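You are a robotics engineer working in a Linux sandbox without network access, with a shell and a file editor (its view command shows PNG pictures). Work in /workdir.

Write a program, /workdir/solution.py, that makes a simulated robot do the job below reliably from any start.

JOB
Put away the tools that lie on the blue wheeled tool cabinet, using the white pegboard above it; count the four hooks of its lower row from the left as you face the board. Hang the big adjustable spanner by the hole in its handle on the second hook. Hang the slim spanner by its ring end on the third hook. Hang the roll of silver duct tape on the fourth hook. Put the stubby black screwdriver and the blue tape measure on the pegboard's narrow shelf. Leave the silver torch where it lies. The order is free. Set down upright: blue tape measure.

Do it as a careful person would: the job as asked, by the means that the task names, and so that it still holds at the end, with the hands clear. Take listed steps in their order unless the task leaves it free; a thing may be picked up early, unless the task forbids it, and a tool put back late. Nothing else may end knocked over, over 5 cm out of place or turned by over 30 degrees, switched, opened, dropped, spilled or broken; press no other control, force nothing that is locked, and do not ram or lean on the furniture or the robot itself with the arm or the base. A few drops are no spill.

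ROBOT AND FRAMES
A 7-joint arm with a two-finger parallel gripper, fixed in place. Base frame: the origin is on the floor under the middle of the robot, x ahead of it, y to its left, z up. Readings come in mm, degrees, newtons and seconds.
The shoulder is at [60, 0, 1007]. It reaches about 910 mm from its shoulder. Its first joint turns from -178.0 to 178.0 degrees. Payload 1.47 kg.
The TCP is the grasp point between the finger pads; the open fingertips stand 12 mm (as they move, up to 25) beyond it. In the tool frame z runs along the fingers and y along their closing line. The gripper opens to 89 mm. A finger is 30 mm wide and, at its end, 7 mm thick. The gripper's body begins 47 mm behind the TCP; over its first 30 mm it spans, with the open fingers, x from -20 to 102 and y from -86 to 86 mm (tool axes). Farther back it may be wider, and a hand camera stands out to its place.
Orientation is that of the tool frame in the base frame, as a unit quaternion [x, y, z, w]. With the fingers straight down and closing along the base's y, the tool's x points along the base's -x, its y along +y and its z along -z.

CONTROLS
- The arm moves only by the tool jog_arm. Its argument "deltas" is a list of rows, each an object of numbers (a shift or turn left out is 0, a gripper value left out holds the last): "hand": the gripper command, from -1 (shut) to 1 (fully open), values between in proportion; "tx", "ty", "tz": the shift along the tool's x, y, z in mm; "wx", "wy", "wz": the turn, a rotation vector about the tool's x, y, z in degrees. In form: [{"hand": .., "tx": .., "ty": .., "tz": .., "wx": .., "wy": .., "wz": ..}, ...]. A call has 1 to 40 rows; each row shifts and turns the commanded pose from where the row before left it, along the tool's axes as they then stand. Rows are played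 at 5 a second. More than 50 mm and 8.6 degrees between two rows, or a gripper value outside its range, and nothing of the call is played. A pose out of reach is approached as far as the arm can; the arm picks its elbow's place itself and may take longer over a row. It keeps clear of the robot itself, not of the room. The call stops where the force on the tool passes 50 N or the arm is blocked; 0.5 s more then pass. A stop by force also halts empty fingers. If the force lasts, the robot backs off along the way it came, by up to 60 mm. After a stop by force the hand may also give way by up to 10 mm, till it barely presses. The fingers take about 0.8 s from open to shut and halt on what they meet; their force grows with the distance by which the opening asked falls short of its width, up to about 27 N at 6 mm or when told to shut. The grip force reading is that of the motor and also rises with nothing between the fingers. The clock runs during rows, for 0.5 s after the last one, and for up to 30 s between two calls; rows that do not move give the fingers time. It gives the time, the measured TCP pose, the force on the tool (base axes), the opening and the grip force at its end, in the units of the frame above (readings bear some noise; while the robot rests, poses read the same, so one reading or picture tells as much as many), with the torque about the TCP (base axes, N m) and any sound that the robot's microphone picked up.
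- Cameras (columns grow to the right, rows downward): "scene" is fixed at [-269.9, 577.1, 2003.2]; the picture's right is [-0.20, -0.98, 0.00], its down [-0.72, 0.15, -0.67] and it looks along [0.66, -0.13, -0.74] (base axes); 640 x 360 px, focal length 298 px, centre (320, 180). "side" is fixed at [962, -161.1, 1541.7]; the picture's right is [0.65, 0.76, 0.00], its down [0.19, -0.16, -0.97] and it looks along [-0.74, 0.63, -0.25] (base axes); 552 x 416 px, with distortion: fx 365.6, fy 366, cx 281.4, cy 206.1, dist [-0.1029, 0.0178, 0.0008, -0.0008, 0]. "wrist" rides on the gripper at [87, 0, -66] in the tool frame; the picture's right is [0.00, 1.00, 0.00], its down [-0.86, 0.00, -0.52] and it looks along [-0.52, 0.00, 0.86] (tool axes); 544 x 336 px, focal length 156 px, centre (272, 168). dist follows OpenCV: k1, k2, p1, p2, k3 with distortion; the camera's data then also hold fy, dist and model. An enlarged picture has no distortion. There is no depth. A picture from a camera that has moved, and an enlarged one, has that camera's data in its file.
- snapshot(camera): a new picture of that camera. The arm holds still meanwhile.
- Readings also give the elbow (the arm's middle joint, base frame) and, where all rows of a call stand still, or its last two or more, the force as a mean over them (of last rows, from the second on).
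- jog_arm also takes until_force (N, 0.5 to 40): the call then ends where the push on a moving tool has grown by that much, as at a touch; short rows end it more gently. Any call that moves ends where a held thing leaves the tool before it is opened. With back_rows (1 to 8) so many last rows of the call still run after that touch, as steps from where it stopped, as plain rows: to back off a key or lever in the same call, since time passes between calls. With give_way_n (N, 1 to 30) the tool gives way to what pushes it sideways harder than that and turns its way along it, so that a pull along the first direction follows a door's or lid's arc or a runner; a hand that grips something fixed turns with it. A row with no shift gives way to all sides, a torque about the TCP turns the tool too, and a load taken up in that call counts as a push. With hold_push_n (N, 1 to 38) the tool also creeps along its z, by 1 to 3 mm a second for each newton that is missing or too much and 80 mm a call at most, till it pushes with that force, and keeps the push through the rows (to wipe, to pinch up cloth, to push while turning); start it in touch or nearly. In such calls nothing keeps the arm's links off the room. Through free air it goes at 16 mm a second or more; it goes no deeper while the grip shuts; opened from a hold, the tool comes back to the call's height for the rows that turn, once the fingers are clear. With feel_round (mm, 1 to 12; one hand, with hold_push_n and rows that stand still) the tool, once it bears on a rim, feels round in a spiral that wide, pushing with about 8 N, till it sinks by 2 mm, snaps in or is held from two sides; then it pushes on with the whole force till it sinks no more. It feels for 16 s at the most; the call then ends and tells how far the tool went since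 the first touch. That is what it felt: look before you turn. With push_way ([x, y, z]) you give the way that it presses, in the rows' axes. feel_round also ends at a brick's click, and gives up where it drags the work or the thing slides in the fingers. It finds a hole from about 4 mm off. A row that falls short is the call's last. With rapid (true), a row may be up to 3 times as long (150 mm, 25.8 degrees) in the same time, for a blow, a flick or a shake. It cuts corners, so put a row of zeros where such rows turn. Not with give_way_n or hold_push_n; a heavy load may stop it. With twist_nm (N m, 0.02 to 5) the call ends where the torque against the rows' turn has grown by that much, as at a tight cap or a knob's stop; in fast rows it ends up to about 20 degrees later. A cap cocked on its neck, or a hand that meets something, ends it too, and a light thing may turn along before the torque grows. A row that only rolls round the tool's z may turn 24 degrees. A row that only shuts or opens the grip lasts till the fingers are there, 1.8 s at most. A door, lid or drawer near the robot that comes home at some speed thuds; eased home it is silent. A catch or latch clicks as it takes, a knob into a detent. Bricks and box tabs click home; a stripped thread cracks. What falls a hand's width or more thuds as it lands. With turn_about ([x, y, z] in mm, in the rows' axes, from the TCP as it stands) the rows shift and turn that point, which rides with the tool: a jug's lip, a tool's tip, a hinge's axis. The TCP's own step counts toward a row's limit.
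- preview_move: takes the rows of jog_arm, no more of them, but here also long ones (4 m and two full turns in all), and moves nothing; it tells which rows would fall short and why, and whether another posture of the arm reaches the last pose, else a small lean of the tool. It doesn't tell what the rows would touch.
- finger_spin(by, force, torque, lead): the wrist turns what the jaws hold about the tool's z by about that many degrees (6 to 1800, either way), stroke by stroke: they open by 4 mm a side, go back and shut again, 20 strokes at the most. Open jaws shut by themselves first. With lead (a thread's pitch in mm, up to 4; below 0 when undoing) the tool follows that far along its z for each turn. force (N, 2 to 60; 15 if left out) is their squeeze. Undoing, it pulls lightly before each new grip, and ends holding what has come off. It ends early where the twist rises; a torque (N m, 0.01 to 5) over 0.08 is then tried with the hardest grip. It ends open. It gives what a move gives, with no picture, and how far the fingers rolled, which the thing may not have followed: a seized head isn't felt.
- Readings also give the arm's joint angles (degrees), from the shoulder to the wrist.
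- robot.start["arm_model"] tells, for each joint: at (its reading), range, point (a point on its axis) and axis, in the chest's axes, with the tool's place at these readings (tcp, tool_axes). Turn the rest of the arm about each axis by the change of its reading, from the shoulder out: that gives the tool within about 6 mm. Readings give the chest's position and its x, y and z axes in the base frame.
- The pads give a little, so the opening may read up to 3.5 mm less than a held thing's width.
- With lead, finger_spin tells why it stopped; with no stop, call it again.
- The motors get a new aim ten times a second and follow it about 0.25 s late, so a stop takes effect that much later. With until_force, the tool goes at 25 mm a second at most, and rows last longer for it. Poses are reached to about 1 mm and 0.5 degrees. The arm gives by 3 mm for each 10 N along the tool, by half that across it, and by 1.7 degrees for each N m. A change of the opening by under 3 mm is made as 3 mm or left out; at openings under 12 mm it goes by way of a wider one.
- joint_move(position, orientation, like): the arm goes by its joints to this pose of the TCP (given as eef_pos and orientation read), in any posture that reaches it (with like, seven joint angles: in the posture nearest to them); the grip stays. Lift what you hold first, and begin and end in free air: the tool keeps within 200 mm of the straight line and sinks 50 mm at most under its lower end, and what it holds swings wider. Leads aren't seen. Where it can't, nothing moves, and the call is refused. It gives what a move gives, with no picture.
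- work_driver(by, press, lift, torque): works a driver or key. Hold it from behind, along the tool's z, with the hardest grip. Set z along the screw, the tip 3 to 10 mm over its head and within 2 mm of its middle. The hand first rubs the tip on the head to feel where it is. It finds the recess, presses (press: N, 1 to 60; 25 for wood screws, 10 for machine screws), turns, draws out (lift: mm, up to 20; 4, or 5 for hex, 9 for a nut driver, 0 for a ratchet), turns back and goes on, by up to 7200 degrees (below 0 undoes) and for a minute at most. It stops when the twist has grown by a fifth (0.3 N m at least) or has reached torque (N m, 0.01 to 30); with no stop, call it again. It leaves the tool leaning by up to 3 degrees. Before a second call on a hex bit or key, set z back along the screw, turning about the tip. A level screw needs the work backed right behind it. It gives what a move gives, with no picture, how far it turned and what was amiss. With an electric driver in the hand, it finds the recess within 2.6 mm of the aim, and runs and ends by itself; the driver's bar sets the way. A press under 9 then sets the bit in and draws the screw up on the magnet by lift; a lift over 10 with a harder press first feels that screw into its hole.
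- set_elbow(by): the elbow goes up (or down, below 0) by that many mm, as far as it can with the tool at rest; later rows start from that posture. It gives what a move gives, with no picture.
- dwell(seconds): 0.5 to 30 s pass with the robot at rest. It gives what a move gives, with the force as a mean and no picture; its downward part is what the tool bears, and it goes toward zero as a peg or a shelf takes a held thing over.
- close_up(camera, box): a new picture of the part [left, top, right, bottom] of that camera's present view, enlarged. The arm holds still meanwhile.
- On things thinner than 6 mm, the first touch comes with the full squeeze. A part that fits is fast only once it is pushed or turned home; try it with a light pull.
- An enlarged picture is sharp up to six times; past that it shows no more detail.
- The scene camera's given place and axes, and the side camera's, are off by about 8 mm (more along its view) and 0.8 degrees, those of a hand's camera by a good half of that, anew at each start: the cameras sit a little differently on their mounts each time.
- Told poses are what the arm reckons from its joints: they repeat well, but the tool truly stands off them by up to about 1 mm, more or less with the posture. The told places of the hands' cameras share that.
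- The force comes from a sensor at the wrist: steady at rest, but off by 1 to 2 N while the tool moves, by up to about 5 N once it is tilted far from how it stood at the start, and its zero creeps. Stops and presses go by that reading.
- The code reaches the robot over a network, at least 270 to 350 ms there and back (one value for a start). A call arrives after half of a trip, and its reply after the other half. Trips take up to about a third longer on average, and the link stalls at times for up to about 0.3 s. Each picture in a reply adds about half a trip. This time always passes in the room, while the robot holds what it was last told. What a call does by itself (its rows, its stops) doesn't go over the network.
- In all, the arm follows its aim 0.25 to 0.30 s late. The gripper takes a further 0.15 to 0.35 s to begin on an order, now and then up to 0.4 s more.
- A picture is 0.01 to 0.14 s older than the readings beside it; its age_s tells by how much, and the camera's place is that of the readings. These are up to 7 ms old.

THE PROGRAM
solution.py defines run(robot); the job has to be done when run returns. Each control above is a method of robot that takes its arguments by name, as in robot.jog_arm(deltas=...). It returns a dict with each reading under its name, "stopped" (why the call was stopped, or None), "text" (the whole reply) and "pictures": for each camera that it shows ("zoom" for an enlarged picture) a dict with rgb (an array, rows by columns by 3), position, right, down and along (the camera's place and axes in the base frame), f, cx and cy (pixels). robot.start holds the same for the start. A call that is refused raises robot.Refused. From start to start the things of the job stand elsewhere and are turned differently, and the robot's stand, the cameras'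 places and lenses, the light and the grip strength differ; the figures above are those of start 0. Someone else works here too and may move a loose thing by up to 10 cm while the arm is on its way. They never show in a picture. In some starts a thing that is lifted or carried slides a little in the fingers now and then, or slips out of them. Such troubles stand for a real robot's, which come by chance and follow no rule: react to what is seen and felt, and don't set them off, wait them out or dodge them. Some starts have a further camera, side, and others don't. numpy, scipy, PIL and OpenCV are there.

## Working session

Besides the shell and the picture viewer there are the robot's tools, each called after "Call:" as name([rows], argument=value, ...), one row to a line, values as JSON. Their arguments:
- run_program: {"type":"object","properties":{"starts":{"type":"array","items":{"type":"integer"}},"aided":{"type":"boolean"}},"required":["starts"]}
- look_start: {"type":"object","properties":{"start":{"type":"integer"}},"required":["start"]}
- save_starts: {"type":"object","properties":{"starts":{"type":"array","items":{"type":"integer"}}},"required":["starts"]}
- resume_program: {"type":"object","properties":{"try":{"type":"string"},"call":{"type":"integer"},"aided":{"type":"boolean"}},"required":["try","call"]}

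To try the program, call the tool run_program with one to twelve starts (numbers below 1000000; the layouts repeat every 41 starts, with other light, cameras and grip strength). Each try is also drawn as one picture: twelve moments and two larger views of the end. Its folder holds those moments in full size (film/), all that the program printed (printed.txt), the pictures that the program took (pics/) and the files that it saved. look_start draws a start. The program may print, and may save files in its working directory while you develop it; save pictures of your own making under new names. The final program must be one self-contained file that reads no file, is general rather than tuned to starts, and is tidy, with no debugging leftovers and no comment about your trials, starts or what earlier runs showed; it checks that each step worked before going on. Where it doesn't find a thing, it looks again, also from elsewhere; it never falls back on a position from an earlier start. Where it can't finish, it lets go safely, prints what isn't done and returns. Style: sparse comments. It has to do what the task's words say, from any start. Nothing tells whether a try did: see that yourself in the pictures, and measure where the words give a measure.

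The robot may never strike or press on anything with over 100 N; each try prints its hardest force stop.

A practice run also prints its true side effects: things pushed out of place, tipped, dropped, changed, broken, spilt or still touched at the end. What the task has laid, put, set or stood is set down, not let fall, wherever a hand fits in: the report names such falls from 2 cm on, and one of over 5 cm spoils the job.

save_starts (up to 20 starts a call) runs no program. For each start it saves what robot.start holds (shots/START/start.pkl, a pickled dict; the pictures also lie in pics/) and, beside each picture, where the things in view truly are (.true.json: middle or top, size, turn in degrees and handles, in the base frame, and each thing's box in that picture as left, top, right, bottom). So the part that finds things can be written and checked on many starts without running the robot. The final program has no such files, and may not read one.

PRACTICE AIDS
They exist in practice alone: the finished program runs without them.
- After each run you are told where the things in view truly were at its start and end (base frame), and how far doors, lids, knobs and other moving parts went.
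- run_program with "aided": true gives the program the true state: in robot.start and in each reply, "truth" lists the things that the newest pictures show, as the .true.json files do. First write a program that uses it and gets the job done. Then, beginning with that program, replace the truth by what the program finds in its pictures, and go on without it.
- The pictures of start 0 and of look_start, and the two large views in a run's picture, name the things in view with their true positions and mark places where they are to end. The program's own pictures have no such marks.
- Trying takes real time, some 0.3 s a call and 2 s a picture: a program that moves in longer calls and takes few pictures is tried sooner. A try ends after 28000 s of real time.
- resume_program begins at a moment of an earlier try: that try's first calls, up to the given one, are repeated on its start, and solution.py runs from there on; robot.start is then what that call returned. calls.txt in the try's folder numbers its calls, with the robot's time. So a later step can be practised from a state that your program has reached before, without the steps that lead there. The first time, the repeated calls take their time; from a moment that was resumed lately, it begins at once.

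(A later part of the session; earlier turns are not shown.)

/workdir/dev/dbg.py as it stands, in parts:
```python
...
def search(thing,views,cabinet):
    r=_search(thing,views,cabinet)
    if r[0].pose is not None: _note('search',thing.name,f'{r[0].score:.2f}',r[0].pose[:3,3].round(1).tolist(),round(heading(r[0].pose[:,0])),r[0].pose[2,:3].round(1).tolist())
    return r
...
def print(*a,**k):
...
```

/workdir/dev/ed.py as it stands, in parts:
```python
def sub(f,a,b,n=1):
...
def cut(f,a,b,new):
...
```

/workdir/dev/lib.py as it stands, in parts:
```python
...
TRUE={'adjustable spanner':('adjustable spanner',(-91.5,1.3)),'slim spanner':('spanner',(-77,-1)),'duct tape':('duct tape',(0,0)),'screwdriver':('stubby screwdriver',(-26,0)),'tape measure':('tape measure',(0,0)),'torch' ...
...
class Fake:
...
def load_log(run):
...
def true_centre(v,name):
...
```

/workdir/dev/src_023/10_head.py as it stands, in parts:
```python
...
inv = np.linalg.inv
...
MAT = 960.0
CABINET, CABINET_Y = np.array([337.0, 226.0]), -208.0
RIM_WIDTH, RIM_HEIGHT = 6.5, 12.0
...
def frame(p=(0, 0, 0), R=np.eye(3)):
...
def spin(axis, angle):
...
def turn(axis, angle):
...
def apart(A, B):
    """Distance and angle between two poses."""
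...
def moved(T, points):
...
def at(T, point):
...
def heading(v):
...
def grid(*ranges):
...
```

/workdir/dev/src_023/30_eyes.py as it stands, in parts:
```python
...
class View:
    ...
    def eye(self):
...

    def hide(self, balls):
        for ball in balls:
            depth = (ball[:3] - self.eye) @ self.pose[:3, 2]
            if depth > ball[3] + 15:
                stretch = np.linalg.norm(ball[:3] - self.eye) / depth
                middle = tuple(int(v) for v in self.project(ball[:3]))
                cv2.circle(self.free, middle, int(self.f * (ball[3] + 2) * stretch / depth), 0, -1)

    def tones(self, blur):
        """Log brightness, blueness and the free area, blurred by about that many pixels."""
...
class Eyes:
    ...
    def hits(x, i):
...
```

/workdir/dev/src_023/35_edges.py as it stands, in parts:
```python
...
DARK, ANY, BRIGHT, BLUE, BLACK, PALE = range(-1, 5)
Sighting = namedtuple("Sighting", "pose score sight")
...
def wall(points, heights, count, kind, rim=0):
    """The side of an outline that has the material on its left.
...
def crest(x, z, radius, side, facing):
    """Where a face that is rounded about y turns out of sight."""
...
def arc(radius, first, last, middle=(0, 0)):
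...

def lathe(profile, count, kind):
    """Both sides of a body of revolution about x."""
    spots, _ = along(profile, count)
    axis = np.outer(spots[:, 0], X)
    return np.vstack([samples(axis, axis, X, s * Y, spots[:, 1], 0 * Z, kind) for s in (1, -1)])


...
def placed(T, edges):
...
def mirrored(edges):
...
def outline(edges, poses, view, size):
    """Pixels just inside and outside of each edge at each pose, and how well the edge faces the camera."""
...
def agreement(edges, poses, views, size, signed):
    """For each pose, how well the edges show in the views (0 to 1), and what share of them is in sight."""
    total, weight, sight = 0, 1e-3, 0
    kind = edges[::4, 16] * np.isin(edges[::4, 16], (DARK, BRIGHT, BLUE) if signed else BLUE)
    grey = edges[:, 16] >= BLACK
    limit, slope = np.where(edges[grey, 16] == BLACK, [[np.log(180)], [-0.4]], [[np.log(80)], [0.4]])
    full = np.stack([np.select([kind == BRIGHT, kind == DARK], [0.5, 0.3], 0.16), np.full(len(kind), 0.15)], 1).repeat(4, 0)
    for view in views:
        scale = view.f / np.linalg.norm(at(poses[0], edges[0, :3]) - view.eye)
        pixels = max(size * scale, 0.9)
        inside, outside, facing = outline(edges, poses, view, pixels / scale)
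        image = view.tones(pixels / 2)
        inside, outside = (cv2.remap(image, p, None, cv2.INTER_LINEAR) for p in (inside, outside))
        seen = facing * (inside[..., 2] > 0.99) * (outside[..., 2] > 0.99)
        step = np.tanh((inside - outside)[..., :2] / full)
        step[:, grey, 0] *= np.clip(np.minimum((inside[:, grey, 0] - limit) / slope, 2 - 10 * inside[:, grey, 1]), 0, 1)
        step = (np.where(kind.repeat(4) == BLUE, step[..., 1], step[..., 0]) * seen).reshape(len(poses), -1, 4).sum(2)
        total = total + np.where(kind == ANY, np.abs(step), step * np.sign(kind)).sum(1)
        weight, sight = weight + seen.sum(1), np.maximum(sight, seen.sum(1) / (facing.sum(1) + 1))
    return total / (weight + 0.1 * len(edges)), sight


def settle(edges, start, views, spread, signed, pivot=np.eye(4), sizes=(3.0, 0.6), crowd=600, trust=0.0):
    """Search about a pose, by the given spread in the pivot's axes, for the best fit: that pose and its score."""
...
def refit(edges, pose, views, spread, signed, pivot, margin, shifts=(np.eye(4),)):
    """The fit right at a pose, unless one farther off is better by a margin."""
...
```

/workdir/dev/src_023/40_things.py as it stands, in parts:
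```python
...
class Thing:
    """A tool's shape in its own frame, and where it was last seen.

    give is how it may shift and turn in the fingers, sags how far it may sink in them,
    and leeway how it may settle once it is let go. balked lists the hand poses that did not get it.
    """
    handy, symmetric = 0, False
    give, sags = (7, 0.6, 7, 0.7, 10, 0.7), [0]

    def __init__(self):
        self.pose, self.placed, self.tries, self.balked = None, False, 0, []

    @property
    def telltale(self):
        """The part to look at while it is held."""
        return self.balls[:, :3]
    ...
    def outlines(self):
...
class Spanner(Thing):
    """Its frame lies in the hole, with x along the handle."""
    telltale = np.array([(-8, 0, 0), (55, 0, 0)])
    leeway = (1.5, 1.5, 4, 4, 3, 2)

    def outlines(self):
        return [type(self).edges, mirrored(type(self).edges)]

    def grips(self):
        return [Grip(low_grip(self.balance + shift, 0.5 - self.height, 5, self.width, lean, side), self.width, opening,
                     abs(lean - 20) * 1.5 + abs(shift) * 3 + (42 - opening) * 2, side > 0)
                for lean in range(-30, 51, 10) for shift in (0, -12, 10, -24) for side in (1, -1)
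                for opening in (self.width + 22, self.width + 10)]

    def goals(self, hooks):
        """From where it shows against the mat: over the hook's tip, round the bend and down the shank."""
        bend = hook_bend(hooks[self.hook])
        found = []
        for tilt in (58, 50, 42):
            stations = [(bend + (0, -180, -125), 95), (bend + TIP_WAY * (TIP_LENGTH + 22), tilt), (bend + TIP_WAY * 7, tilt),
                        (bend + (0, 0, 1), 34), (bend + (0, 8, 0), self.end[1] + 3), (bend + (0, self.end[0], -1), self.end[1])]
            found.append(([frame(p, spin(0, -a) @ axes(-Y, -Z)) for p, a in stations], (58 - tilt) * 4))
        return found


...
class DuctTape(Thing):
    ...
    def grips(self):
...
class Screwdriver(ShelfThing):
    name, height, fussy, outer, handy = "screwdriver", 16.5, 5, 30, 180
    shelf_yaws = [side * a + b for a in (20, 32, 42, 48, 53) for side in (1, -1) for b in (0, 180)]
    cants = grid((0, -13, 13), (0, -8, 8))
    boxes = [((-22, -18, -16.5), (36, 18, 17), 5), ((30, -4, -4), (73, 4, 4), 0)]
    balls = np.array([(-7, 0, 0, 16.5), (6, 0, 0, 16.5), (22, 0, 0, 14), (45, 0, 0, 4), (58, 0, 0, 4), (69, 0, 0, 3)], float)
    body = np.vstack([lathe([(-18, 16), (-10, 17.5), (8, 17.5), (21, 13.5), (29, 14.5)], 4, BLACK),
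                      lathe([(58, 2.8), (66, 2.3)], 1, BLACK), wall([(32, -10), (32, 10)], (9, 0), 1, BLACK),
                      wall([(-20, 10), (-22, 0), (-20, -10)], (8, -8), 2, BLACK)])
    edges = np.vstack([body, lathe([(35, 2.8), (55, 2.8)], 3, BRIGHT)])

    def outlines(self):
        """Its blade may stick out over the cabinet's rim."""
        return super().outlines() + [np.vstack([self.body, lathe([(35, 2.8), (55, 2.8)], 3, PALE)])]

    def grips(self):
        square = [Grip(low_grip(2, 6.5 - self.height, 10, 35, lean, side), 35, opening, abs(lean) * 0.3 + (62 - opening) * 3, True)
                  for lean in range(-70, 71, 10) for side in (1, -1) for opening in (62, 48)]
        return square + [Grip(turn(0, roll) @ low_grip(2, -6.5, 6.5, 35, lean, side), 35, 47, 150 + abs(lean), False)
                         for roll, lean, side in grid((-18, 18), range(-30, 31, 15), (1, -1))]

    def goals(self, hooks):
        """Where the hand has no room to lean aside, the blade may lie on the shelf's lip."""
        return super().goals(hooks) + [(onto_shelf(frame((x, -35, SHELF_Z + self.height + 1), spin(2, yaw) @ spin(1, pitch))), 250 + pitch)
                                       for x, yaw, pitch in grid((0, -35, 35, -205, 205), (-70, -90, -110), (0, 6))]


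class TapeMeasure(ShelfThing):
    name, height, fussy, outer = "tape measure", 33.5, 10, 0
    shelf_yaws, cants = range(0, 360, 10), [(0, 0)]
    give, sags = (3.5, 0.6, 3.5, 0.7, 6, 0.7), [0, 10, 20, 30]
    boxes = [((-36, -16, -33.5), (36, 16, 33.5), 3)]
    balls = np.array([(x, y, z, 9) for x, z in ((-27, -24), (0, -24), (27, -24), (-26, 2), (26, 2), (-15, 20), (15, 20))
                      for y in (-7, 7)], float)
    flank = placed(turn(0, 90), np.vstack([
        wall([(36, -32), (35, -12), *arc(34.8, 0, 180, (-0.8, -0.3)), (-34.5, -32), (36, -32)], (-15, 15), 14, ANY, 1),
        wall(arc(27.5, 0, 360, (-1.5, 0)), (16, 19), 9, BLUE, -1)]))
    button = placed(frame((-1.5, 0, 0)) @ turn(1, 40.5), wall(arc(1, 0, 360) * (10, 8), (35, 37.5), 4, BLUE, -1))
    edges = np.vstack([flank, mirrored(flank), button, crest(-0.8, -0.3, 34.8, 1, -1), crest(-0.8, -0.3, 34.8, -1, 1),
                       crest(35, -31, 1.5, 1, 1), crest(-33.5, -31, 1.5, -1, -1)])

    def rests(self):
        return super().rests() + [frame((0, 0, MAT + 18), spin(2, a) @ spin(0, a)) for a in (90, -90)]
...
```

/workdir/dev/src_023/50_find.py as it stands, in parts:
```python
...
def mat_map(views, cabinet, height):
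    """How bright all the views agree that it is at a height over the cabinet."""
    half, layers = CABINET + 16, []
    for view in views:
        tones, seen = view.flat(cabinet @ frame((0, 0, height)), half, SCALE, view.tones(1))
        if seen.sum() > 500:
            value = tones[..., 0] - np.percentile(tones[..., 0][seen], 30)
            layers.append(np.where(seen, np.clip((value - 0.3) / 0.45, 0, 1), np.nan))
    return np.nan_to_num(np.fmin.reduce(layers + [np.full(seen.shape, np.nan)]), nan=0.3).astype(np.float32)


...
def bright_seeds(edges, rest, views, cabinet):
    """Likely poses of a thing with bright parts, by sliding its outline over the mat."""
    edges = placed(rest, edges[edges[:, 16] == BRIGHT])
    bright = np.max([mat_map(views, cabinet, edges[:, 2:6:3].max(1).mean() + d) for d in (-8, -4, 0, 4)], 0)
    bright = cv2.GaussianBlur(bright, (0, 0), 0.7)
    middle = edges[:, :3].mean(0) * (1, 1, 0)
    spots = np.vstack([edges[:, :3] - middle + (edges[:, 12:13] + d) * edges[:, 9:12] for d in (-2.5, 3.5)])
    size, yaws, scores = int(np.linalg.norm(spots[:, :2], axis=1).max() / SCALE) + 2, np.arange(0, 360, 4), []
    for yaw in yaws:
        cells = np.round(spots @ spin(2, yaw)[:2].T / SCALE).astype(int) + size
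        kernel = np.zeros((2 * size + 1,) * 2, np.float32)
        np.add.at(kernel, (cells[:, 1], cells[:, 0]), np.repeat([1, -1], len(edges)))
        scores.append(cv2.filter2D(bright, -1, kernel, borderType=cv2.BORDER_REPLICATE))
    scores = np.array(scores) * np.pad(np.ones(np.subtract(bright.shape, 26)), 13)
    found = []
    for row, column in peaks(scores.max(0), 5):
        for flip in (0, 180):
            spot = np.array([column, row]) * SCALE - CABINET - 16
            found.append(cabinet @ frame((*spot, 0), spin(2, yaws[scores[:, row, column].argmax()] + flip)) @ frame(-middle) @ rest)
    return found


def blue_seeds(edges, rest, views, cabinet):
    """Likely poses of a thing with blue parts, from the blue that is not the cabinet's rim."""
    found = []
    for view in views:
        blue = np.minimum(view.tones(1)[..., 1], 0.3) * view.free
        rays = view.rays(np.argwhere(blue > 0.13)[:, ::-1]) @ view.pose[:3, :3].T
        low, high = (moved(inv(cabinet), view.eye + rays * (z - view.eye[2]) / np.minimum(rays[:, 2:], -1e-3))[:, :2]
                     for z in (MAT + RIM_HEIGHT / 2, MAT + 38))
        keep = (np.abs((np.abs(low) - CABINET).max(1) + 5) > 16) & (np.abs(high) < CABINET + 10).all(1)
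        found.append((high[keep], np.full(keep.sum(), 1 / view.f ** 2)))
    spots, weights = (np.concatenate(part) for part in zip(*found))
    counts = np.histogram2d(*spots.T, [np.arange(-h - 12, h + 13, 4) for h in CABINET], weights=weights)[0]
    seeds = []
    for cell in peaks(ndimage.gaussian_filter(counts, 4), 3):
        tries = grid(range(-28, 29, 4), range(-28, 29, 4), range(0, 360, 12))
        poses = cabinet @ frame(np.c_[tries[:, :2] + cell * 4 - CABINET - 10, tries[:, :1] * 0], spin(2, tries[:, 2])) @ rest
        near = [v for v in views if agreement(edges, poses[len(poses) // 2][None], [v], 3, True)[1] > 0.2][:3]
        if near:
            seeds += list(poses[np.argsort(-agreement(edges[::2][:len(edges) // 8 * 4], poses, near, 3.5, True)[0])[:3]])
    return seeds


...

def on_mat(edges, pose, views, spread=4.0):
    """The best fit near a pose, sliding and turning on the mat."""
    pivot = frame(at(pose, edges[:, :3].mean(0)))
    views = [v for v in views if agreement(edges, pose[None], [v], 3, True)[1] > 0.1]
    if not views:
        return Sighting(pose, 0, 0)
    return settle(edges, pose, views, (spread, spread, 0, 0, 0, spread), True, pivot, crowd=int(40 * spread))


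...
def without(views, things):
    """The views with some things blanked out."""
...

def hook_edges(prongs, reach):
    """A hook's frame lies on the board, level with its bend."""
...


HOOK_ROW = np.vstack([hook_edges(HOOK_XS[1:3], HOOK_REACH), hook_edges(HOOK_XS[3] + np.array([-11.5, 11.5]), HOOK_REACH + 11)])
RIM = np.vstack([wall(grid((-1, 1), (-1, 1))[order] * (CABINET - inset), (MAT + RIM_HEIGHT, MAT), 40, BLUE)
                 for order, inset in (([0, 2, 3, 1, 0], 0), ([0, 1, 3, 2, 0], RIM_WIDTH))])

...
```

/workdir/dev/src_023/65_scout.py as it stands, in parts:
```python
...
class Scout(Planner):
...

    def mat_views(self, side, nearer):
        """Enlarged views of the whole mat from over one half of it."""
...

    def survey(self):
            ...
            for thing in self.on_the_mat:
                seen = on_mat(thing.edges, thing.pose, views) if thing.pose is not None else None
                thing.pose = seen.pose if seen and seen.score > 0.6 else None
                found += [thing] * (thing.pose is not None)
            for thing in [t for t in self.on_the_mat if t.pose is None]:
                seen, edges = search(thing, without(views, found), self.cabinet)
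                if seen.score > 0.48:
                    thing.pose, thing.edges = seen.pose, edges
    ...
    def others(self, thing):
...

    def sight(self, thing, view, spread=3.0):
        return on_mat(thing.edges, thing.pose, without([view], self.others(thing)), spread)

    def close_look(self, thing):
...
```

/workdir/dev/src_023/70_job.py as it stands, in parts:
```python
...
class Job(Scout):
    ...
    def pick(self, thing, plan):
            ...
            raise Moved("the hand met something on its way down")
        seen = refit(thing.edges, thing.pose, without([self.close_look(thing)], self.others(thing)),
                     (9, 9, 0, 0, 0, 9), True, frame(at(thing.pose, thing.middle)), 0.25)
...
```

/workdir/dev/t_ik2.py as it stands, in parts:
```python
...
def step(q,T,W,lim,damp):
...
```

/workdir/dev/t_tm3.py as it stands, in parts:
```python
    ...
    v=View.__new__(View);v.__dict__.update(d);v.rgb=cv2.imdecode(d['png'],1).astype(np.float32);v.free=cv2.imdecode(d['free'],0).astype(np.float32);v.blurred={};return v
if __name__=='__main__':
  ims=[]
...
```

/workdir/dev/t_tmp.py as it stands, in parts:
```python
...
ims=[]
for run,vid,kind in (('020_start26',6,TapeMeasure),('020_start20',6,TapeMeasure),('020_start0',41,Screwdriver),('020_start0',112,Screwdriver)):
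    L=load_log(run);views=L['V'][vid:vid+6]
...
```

View /workdir/view/m.png

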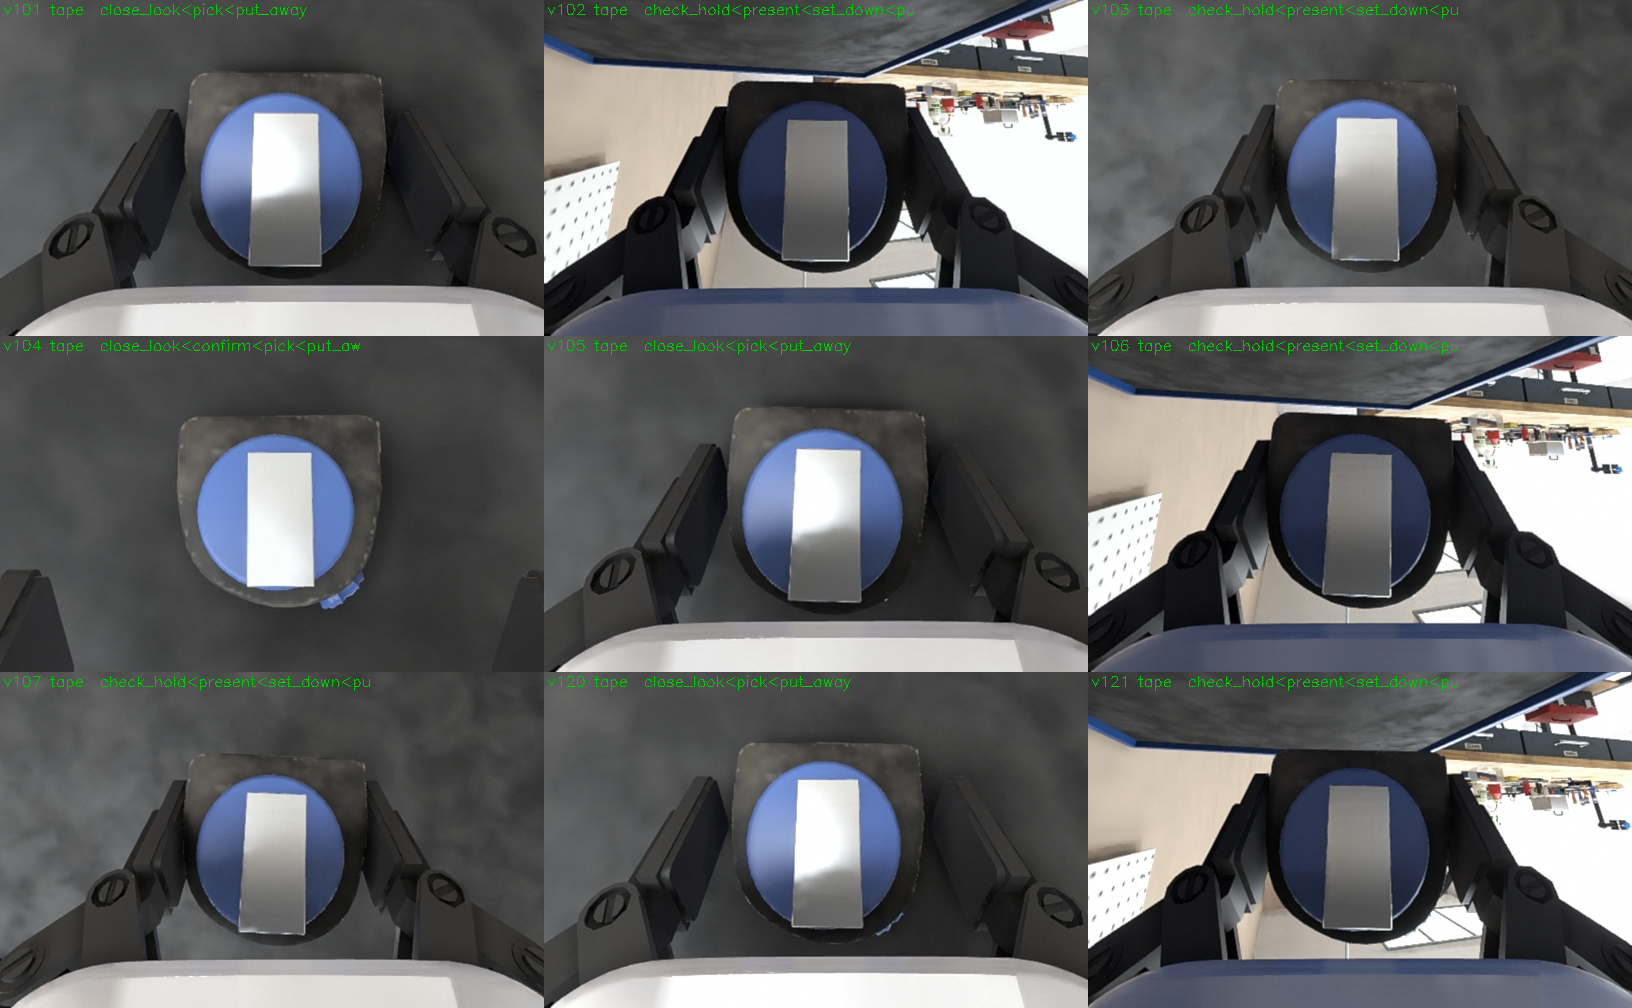

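```bash
cd /workdir/dev; python3 - <<'E'
exec(open('ed.py').read())
sub('35_edges.py','''def lathe(''','''def oblong(left, right, bottom, top):
    return [(left, bottom), (right, bottom), (right, top), (left, top), (left, bottom)]


def lathe(''')
cut('40_things.py','''    flank = placed(turn(0, 90), np.vstack([''','''    def grips(self):
        """By its flanks''','''    flank = np.vstack([wall([(35.5, -32), (35, -12), *arc(34.8, 0, 180, (-0.3, -0.3)), (-35, -32), (35.5, -32)], (-15.5, 15.5), 14, ANY, 1),
                       wall(arc(26.5, 0, 360, (-1.5, 1.8)), (16, 19), 9, BLUE, -1)])
    label_side = placed(turn(0, 90), np.vstack([flank, wall(oblong(-21.5, 17.5, -10.7, 13), (17.5, 17.5), 4, DARK, 1)]))
    clip_side = mirrored(placed(turn(0, 90), np.vstack([flank, wall(oblong(-11, 11, -18, 27.3), (20, 20), 4, BRIGHT, 1)])))
    button = placed(frame((-1.5, 0, 0)) @ turn(1, 41.5), wall(arc(1, 0, 360) * (10, 8.5), (35.2, 37.5), 4, BLUE, -1))
    edges = np.vstack([label_side, clip_side, button, crest(-0.3, -0.3, 34.8, 1, -1), crest(-0.3, -0.3, 34.8, -1, 1),
                       crest(34.5, -31, 1.5, 1, 1), crest(-34, -31, 1.5, -1, -1)])

    def rests(self):
        return super().rests() + [frame((0, 0, MAT + 16), spin(2, a) @ spin(0, a)) for a in (90, -90)]

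''')
sub('50_find.py','''RIM = np.vstack([wall(grid((-1, 1), (-1, 1))[order] * (CABINET - inset), (MAT + RIM_HEIGHT, MAT), 40, BLUE)
                 for order, inset in (([0, 2, 3, 1, 0], 0), ([0, 1, 3, 2, 0], RIM_WIDTH))])''','''RIM = np.vstack([wall(oblong(-1, 1, -1, 1)[::way] * (CABINET - inset), (MAT + RIM_HEIGHT, MAT), 40, BLUE)
                 for way, inset in ((1, 0), (-1, RIM_WIDTH))])''')
E
cat > t_hold.py <<'E'
# replay check_hold fits of the tape measure with the present model; compare with the truth
exec(open('/workdir/dev/lib.py').read())
import importlib
th=TapeMeasure();res=[]
for run in sys.argv[1:]:
  for path in sorted(glob.glob(f'/workdir/runs/{run}*/log.pkl')):
    run=path.split('/')[3];L=load_log(run+'/../'+run)
    for v in L['V']:
        if v.where[0]!='tape measure' or not v.where[1].startswith('check_hold') or 'tape measure' not in v.th: continue
        pose=v.tool@inv(v.hold);sags=frame(np.outer(th.sags,v.tool[2,1]*v.tool[:3,1]-Z))
        seen=refit(th.edges,pose,[v],th.give,False,v.tool,0.23,sags);slid=max(apart(pose,seen.pose))
        use=seen.pose if seen.score>0.42 and slid>6 else pose
        c=true_centre(v,'tape measure');tilt=lambda T:np.degrees(np.arccos(T[2,2]))
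        print(run,v.id,f'score {seen.score:.2f} slid {slid:.0f} err before {np.linalg.norm(c-pose[:3,3]):.0f} after {np.linalg.norm(c-use[:3,3]):.0f} tilt',v.th['tape measure']['tilt'],round(tilt(pose)),round(tilt(use)))
E
time python3 t_hold.py 023 022 021_start17 021_start34 021_start21
```

```text
023_start1 20 score 0.62 slid 1 err before 2 after 2 tilt 1 0 0
023_start1 23 score 0.55 slid 1 err before 1 after 1 tilt 0 0 0
023_start10 20 score 0.61 slid 1 err before 3 after 3 tilt 0 0 0
023_start10 23 score 0.47 slid 0 err before 2 after 2 tilt 1 0 0
023_start18 20 score 0.56 slid 1 err before 1 after 1 tilt 1 0 0
023_start24 28 score 0.41 slid 1 err before 7 after 7 tilt 5 0 0
023_start29 20 score 0.54 slid 1 err before 3 after 3 tilt 4 0 0
023_start29 23 score 0.57 slid 1 err before 1 after 1 tilt 0 1 1
023_start34 122 score 0.52 slid 9 err before 5 after 5 tilt 90 90 89
023_start34 140 score 0.64 slid 8 err before 7 after 1 tilt 2 0 1
023_start34 141 score 0.55 slid 0 err before 4 after 4 tilt 74 90 90
023_start34 153 score 0.43 slid 1 err before 5 after 5 tilt 1 0 0
023_start34 156 score 0.48 slid 0 err before 1 after 1 tilt 0 0 0
023_start35 37 score 0.45 slid 1 err before 3 after 3 tilt 0 0 0
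023_start35 40 score 0.39 slid 1 err before 2 after 2 tilt 0 0 0
023_start36 98 score 0.42 slid 1 err before 4 after 4 tilt 89 90 90
023_start36 102 score 0.50 slid 1 err before 5 after 5 tilt 1 0 0
023_start36 103 score 0.53 slid 1 err before 1 after 1 tilt 78 90 90
023_start36 106 score 0.54 slid 1 err before 5 after 5 tilt 2 0 0
023_start36 107 score 0.54 slid 1 err before 1 after 1 tilt 78 90 90
023_start36 111 score 0.56 slid 1 err before 5 after 5 tilt 2 1 1
023_start36 112 score 0.47 slid 1 err before 2 after 2 tilt 73 90 90
023_start36 121 score 0.59 slid 1 err before 2 after 2 tilt 1 0 0
023_start36 149 score 0.37 slid 0 err before 5 after 5 tilt 1 0 0
023_start36 153 score 0.53 slid 1 err before 2 after 2 tilt 0 0 0
023_start37 20 score 0.55 slid 1 err before 2 after 2 tilt 0 0 0
023_start38 28 score 0.60 slid 1 err before 1 after 1 tilt 0 0 0
023_start39 20 score 0.50 slid 1 err before 1 after 1 tilt 1 0 0
022_start21 69 score 0.60 slid 1 err before 2 after 2 tilt 90 90 90
022_start21 89 score 0.63 slid 10 err before 7 after 3 tilt 2 0 10
022_start21 90 score 0.57 slid 1 err before 2 after 2 tilt 75 90 90
022_start21 111 score 0.60 slid 1 err before 1 after 1 tilt 1 0 0
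021_start17 28 score 0.37 slid 0 err before 2 after 2 tilt 0 0 0
021_start34 28 score 0.58 slid 1 err before 1 after 1 tilt 1 0 0
021_start34 29 score 0.60 slid 27 err before 31 after 7 tilt 26 0 15
021_start34 30 score 0.58 slid 1 err before 9 after 9 tilt 12 0 0
021_start21 19 score 0.41 slid 1 err before 4 after 4 tilt 3 0 0
021_start21 20 score 0.29 slid 0 err before 8 after 8 tilt 6 0 0
021_start21 21 score 0.52 slid 13 err before 10 after 5 tilt 8 0 8
021_start21 22 score 0.29 slid 0 err before 8 after 8 tilt 8 0 0
real	1m17.814s
user	1m16.015s
sys	0m2.338s
```

```bash
cd /workdir/dev; cat > t_blue.py <<'E'
exec(open('/workdir/dev/lib.py').read())
import collections
S=collections.defaultdict(list);R=[]
for path in sorted(glob.glob('/workdir/runs/02[013]*/log.pkl')):
    run=path.split('/')[3];L=load_log(run+'/../'+run)
    for f in L['fits']:
        e=f['edges']
        if f['score']<0.6 or not f['signed'] or 'search' in f['where'][1]: continue
        v=L['V'][f['views'][0]];i,o,s=outline(e,f['pose'][None],v,1.5);t=cv2.remap(v.tones(1),i,None,cv2.INTER_LINEAR)[0];ok=(s[0]>0.5)&(t[:,2]>0.99)
        if ok.sum()<10: continue
        if (e[:,16]==BRIGHT).all(): S[f['where'][0],f['where'][1].split('<')[1]=='check_hold'].append(np.percentile(t[ok,1],90))
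        elif len(e)==len(RIM): R.append(np.percentile(t[ok,1],20))
for k,v in S.items(): print(k,len(v),np.percentile(v,[0,50,90,99,100]))
print('rim',np.percentile(R,[0,5,50,100]))
E
python3 t_blue.py
```

```text
('adjustable spanner', False) 241 [-0.06 -0.01  0.01  0.03  0.04]
('slim spanner', False) 385 [-0.09  0.    0.01  0.03  0.04]
('torch', False) 216 [-0.06 -0.    0.03  0.09  0.11]
('duct tape', False) 171 [-0.03  0.01  0.04  0.05  0.06]
('adjustable spanner', True) 108 [-0.04 -0.01  0.01  0.03  0.03]
('slim spanner', True) 84 [-0.04 -0.01  0.01  0.02  0.02]
rim [0.11 0.14 0.19 0.27]
```

```bash
cd /workdir/dev; python3 - <<'E'
exec(open('ed.py').read())
sub('35_edges.py','''    grey = edges[:, 16] >= BLACK
    limit, slope = np.where(edges[grey, 16] == BLACK, [[np.log(180)], [-0.4]], [[np.log(80)], [0.4]])
''','''    grey = (edges[:, 16] >= BLACK) | (kind.repeat(4) == BRIGHT)
    limit, slope = np.array([{BLACK: (np.log(180), -0.4), PALE: (np.log(80), 0.4)}.get(k, (0, 1)) for k in edges[grey, 16]]).reshape(-1, 2).T
''')
sub('35_edges.py','''        step[:, grey, 0] *= np.clip(np.minimum((inside[:, grey, 0] - limit) / slope, 2 - 10 * inside[:, grey, 1]), 0, 1)
''','''        step[..., 0] *= np.clip(np.minimum((inside[..., 0] - limit) / slope, 2 - 10 * inside[..., 1] * grey), 0, 1)
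''')
sub('35_edges.py','''    limit, slope = np.array([{BLACK: (np.log(180), -0.4), PALE: (np.log(80), 0.4)}.get(k, (0, 1)) for k in edges[grey, 16]]).reshape(-1, 2).T
''','''    limit, slope = (np.select([edges[:, 16] == BLACK, edges[:, 16] == PALE], values, 0.4).astype(np.float32)
                    for values in (np.log([180, 80]), (-0.4, 0.4)))
''')
sub('50_find.py','''    scores = np.array(scores) * np.pad(np.ones(np.subtract(bright.shape, 26)), 13)
''','''    scores = np.array(scores)
''')
sub('50_find.py','''            value = tones[..., 0] - np.percentile(tones[..., 0][seen], 30)
''','''            value = (tones[..., 0] - np.percentile(tones[..., 0][seen], 30)) * (tones[..., 1] < 0.2)
''')
cut('50_find.py','def on_mat(','def hook_edges','''def on_mat(edges, pose, views, spread=4.0, tilt=0.0):
    """The best fit near a pose, sliding and turning on the mat; with tilt it may also be propped up."""
    pivot = frame(at(pose, edges[:, :3].mean(0)))
    views = [v for v in views if agreement(edges, pose[None], [v], 3, True)[1] > 0.1]
    if not views:
        return Sighting(pose, 0, 0)
    return settle(edges, frame(1.5 * tilt * Z) @ pose, views, (spread, spread, tilt, tilt, tilt, spread), True, pivot,
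                  crowd=int(40 * spread + 300 * tilt), trust=0.001 * tilt)


def merit(seen):
    return seen.score * min(0.4 + 0.7 * seen.sight, 1)


def search(thing, views, cabinet):
    """The best sighting of a thing anywhere on the mat, and the edges it shows."""
    def is_inside(pose):
        return (np.abs(at(inv(cabinet) @ pose, thing.middle)[:2]) < CABINET + thing.overhang).all()

    def rank(found):
        return merit(found[0]) * is_inside(found[0].pose)

    found = [(Sighting(frame(), 0, 0), thing.edges)]
    for edges, rest in product(thing.outlines(), thing.rests()):
        kinds = edges[:, 16]
        sow = blue_seeds if BLUE in kinds else bright_seeds if BRIGHT in kinds else rim_seeds
        seeds = list(filter(is_inside, sow(edges, rest, views, cabinet)))
        rough = merit(Sighting(None, *agreement(edges, np.array(seeds), views, 3, True))) if seeds else np.zeros(0)
        found += [(on_mat(edges, seeds[n], views), edges) for n in np.argsort(-rough)[:3] if rough[n] > 0.6 * rough.max()]
        found.sort(key=rank, reverse=True)
        if rank(found[0]) > 0.62 and not isinstance(thing, Spanner):
            break
    if rank(found[0]) < thing.plain:
        propped = max(((on_mat(edges, seen.pose, views, tilt=4), edges) for seen, edges in found[:3]), key=rank)
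        if rank(propped) > rank(found[0]) + 0.08:
            return propped
    return found[0]


def cleared(views, thing, others, cabinet):
    """The views with other things blanked out and, for a bright thing, all but the cabinet's top."""
    views = [copy.copy(view) for view in views]
    for view in views:
        view.free, view.blurred = view.free.copy(), {}
        for other in others:
            _, pixels, seen = outline(other.edges, other.pose[None], view, 3)
            if (seen > 0).mean() > 0.3:
                cv2.fillConvexPoly(view.free, cv2.convexHull(np.clip(pixels[seen > 0], -3000, 3000).astype(np.int32)), 0)
        if (thing.edges[:, 16] == BRIGHT).all():
            spots = view.hits(np.argwhere(view.free > -1)[:, ::-1], MAT + RIM_HEIGHT, cabinet)
            view.free *= (np.abs(spots) < CABINET).all(1).reshape(view.free.shape)
    return views


''')
sub('50_find.py','''def merit(seen):
    return seen.score * min(0.4 + 0.7 * seen.sight, 1)''','''def merit(seen):
    return seen.score * np.minimum(0.4 + 0.7 * seen.sight, 1)''')
sub('50_find.py','''        blue = np.minimum(view.tones(1)[..., 1], 0.3) * view.free
        rays = view.rays(np.argwhere(blue > 0.13)[:, ::-1]) @ view.pose[:3, :3].T
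        low, high = (moved(inv(cabinet), view.eye + rays * (z - view.eye[2]) / np.minimum(rays[:, 2:], -1e-3))[:, :2]
                     for z in (MAT + RIM_HEIGHT / 2, MAT + 38))
''','''        pixels = np.argwhere(view.tones(1)[..., 1] * view.free > 0.13)[:, ::-1]
        low, high = (view.hits(pixels, z, cabinet) for z in (MAT + RIM_HEIGHT / 2, MAT + 38))
''')
sub('30_eyes.py','''    def hide(self, balls):''','''    def hits(self, pixels, height, floor):
        """Where the pixels' rays come down to a height, as x and y of a frame on the floor."""
        T = inv(floor) @ self.pose
        rays = self.rays(pixels) @ T[:3, :3].T
        return T[:2, 3] + rays[:, :2] * (height - T[2, 3]) / np.minimum(rays[:, 2:], -1e-3)

    def hide(self, balls):''')
sub('40_things.py','''    handy, symmetric = 0, False
''','''    handy, symmetric, overhang, plain = 0, False, -4, 0.55
''')
sub('40_things.py','''    leeway = (1.5, 1.5, 4, 4, 3, 2)
''','''    leeway, overhang, plain = (1.5, 1.5, 4, 4, 3, 2), 15, 0.75
''')
sub('65_scout.py','''                seen = on_mat(thing.edges, thing.pose, views) if thing.pose is not None else None
                thing.pose = seen.pose if seen and seen.score > 0.6 else None
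''','''                seen = on_mat(thing.edges, thing.pose, cleared(views, thing, [], self.cabinet)) if thing.pose is not None else None
                thing.pose = seen.pose if seen and merit(seen) > 0.6 else None
''')
sub('65_scout.py','''search(thing, without(views, found), self.cabinet)
                if seen.score > 0.48:''','''search(thing, cleared(views, thing, found, self.cabinet), self.cabinet)
                if merit(seen) > 0.48:''')
sub('65_scout.py','''    def sight(self, thing, view, spread=3.0):
        return on_mat(thing.edges, thing.pose, without([view], self.others(thing)), spread)
''','''    def alone(self, thing, view):
        return cleared([view], thing, self.others(thing), self.cabinet)

    def sight(self, thing, view, spread=3.0):
        return on_mat(thing.edges, thing.pose, self.alone(thing, view), spread)
''')
sub('70_job.py','''without([self.close_look(thing)], self.others(thing)),''','''self.alone(thing, self.close_look(thing)),''')
E
sed -i 's/{r\[0\].score:.2f}/{merit(r[0]):.2f} sight {r[0].sight:.2f}/' dbg.py
cat > t_search.py <<'E'
# usage: t_search.py RUN [ids of first views]; replays the searches of surveys, other things at their true/known places
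exec(open('/workdir/dev/lib.py').read())
def surveys(L):
    V=[v for v in L['V'] if v.where[1].startswith('mat_views')]
    return [V[i:i+6] for i in range(0,len(V)-5,6)]
def replay(views,names=None,absent=False):
    v=views[-1];J=Job(Fake(0));out=[]
    rim=settle(RIM,v.cabinet,views,(5,4,0,0,0,0.5),True,v.cabinet,(5,1.5),150);cab=rim.pose
    found=[]
    for t in J.things:
        cs=[c for u in views if (c:=true_centre(u,t.name)) is not None];c=cs[-1] if cs else None
        here=c is not None and c[2]<1100
        if not here and not absent: continue
        t0=time.time();seen,edges=search(t,cleared(views,t,found,cab),cab)
        if merit(seen)>0.48 and here: t.pose,t.edges=seen.pose,edges;found.append(t)
        tr=[u.th[TRUE[t.name][0]] for u in views if TRUE[t.name][0] in u.th]
        err=np.linalg.norm(at(seen.pose,(-TRUE[t.name][1][0],0,0))[:2]-c[:2]) if here else -1
        dy=((heading(seen.pose[:,0])+heading(v.room[:,0])-tr[-1]['yaw']+180)%360-180)*(not t.symmetric) if here else 0
        out.append(f"{t.name[:4]}{'' if here else '(absent)'} {merit(seen):.2f}/{seen.sight:.1f} e{err:.0f} y{dy:.0f} t{np.degrees(np.arcsin(seen.pose[2,0])):.0f} {time.time()-t0:.0f}s")
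    return out
if __name__=='__main__':
    run=sys.argv[1];L=load_log(run+'/../'+run) if '_' in run else None
    S=surveys(L);print([s[0].id for s in S])
    for s in S:
        if len(sys.argv)==2 or str(s[0].id) in sys.argv[2:]: print(s[0].id,' | '.join(replay(s,absent=True)),flush=True)
E
python3 t_search.py 023_start35 6 51 57 76
```

```text
[6, 15, 23, 51, 57, 76, 82, 92, 98]
6 adju 0.89/1.0 e3 y0 t0 5s | slim 0.89/1.0 e3 y-0 t0 4s | duct 0.77/1.0 e2 y-0 t0 2s | torc 0.72/1.0 e5 y-0 t0 2s | tape 0.69/1.0 e1 y-0 t0 6s | scre 0.71/1.0 e2 y1 t0 1s
51 adju 0.56/0.5 e4 y0 t0 6s | slim 0.89/1.0 e3 y-0 t0 3s | duct(absent) 0.16/0.6 e-1 y0 t0 2s | torc 0.72/1.0 e5 y-0 t0 1s | tape(absent) 0.00/0.0 e-1 y0 t0 10s | scre(absent) 0.37/1.0 e-1 y0 t0 5s
57 adju 0.57/0.5 e1 y1 t0 5s | slim 0.86/1.0 e3 y-0 t0 2s | duct(absent) 0.09/1.0 e-1 y0 t0 3s | torc 0.75/1.0 e3 y-1 t0 1s | tape(absent) 0.32/0.5 e-1 y0 t0 24s | scre(absent) 0.36/1.0 e-1 y0 t0 5s
76 adju 0.55/0.5 e3 y-0 t0 4s | slim(absent) 0.31/1.0 e-1 y0 t0 4s | duct(absent) 0.08/1.0 e-1 y0 t0 3s | torc 0.74/1.0 e1 y-0 t0 1s | tape(absent) 0.00/0.0 e-1 y0 t0 9s | scre(absent) 0.38/1.0 e-1 y0 t0 5s
```

```bash
cd /workdir/dev; cat > t_prop.py <<'E'
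__name__='x'
exec(open('/workdir/dev/t_search.py').read())
_on=on_mat
def on_mat(*a,**k):
    r=_on(*a,**k)
    if k.get('tilt'): print('   flat',round(float(merit(Sighting(0,*[x[0] for x in agreement(a[0],a[1][None],a[2],1.2,True)]))),2),'propped',round(float(merit(r)),2),r.pose[:3,3].round(),r.pose[2,:3])
    return r
for run,name in (('023_start35','adjustable spanner'),('020_start26','slim spanner'),('021_start29','adjustable spanner'),('021_start21','tape measure'),('023_start33','screwdriver'),('023_start34','tape measure'),('022_start21','tape measure')):
    L=load_log(run+'/../'+run);S=surveys(L)
    S=[s for s in S if any(TRUE[name][0] in u.th and u.th[TRUE[name][0]]['tilt']>1 and u.th[TRUE[name][0]]['centre'][2]<1000 for u in s)]
    for s in S[:1]+S[-1:]:
        print(run,s[0].id,[u.th[TRUE[name][0]]['tilt'] for u in s if TRUE[name][0] in u.th][-1],' | '.join(o for o in replay(s) if o[:4]==name[:4]),flush=True)
E
python3 t_prop.py
```

```text
   flat 0.56 propped 0.61 [-375.  -18.  973.] [-0.03  0.03  1.  ]
   flat 0.37 propped 0.42 [-371.  -18.  969.] [ 0.03 -0.04  1.  ]
   flat 0.36 propped 0.37 [ 231. -167.  964.] [ 0.02 -0.01  1.  ]
023_start35 51 6 adju 0.56/0.5 e4 y0 t0 9s
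   flat 0.61 propped 0.63 [-374.  -22.  968.] [0.01 0.02 1.  ]
   flat 0.38 propped 0.41 [ 227. -180.  978.] [-0.06 -0.07  1.  ]
   flat 0.37 propped 0.45 [ 227. -179.  977.] [ 0.01 -0.12  0.99]
023_start35 98 6 adju 0.61/0.5 e2 y1 t0 7s
   flat 0.7 propped 0.91 [136.   4. 974.] [-0.05 -0.02  1.  ]
   flat 0.67 propped 0.87 [136.   3. 974.] [-0.05 -0.02  1.  ]
   flat 0.53 propped 0.65 [ 126. -132.  964.] [ 0.07 -0.01  1.  ]
020_start26 57 4 slim 0.91/0.9 e1 y-0 t-3 6s
   flat 0.7 propped 0.91 [136.   4. 974.] [-0.06 -0.02  1.  ]
   flat 0.67 propped 0.87 [136.   3. 974.] [-0.05 -0.02  1.  ]
   flat 0.53 propped 0.65 [ 126. -132.  965.] [ 0.07 -0.02  1.  ]
020_start26 57 4 slim 0.91/0.9 e1 y-0 t-3 5s
021_start21 25 83 tape 0.55/1.0 e5 y-1 t0 11s
021_start21 82 83 tape 0.57/1.0 e4 y-1 t0 15s
023_start33 15 42 scre 0.77/1.0 e2 y-5 t0 1s
   flat 0.55 propped 0.64 [-38. -64. 997.] [-0.02 -0.05  1.  ]
   flat 0.54 propped 0.64 [-38. -65. 997.] [-0.02 -0.05  1.  ]
   flat 0.54 propped 0.64 [-38. -65. 997.] [-0.02 -0.05  1.  ]
023_start33 84 20 scre 0.66/1.0 e2 y3 t0 1s
   flat 0.51 propped 0.52 [-55. -45. 975.] [0.02 1.   0.01]
   flat 0.51 propped 0.52 [-55. -45. 975.] [0.01 1.   0.02]
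   flat 0.5 propped 0.5 [-54. -50. 977.] [-0.02  1.   -0.01]
023_start34 20 90 tape 0.51/1.0 e4 y-108 t0 26s
023_start34 144 90 tape 0.63/1.0 e2 y-1 t0 17s
022_start21 16 90 tape 0.65/1.0 e2 y2 t0 9s
022_start21 94 90 tape 0.75/1.0 e2 y0 t0 24s
```

```bash
cd /workdir/dev; python3 - <<'E'
exec(open('ed.py').read())
sub('50_find.py','''    if rank(found[0]) < thing.plain:
''','''    if isinstance(thing, Spanner) and rank(found[0]) < 0.75:
''')
sub('40_things.py',"handy, symmetric, overhang, plain = 0, False, -4, 0.55","handy, symmetric, overhang = 0, False, -4")
sub('40_things.py',"leeway, overhang, plain = (1.5, 1.5, 4, 4, 3, 2), 15, 0.75","leeway, overhang = (1.5, 1.5, 4, 4, 3, 2), 15")
cut('50_find.py','''        tries = grid(range(-28, 29, 4), range(-28, 29, 4), range(0, 360, 12))''','''    return seeds
''','''        yaw, x, y = grid(range(0, 360, 12), range(-28, 29, 4), range(-28, 29, 4)).T
        poses = cabinet @ frame(np.c_[np.c_[x, y] + cell * 4 - CABINET - 10, 0 * x], spin(2, yaw)) @ rest
        near = sorted(views, key=lambda v: -agreement(edges, poses[:1], [v], 3, True)[1] * v.f)[:3]
        for sector in np.split(poses, 6):
            seeds.append(sector[agreement(edges[::2][:len(edges) // 8 * 4], sector, near, 3.5, True)[0].argmax()])
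''')
sub('50_find.py','np.argsort(-rough)[:3] if','np.argsort(-rough)[:4] if')
E
cat > t_lie2.py <<'E'
__name__='x'
exec(open('/workdir/dev/t_search.py').read())
name='tape measure'
for run in sys.argv[1:]:
    L=load_log(run+'/../'+run)
    for views in surveys(L):
        tr=[u.th[name] for u in views if name in u.th]
        if not tr or tr[-1]['centre'][2]>1100: continue
        v=views[-1];t=TapeMeasure();t0=time.time();seen,e=search(t,cleared(views,t,[],v.cabinet),v.cabinet)
        dy=((heading(seen.pose[:,0])+heading(v.room[:,0])-tr[-1]['yaw']+180)%360-180)
        print(run,views[0].id,tr[-1]['tilt'],f"{merit(seen):.2f} err {np.linalg.norm(seen.pose[:3,3]-at(inv(v.room),tr[-1]['centre'])):.0f} yaw {dy:.0f}",seen.pose[2,:3],f'{time.time()-t0:.0f}s',flush=True)
E
(python3 t_lie2.py 023_start34 > /tmp/a.txt &  python3 t_lie2.py 022_start21 023_start36 023_start33 > /tmp/b.txt; wait); cat /tmp/a.txt /tmp/b.txt
```

```text
Still running in the background as job /tmp/bash_jobs.1000/a29fca524f08 (pid 9275).
```

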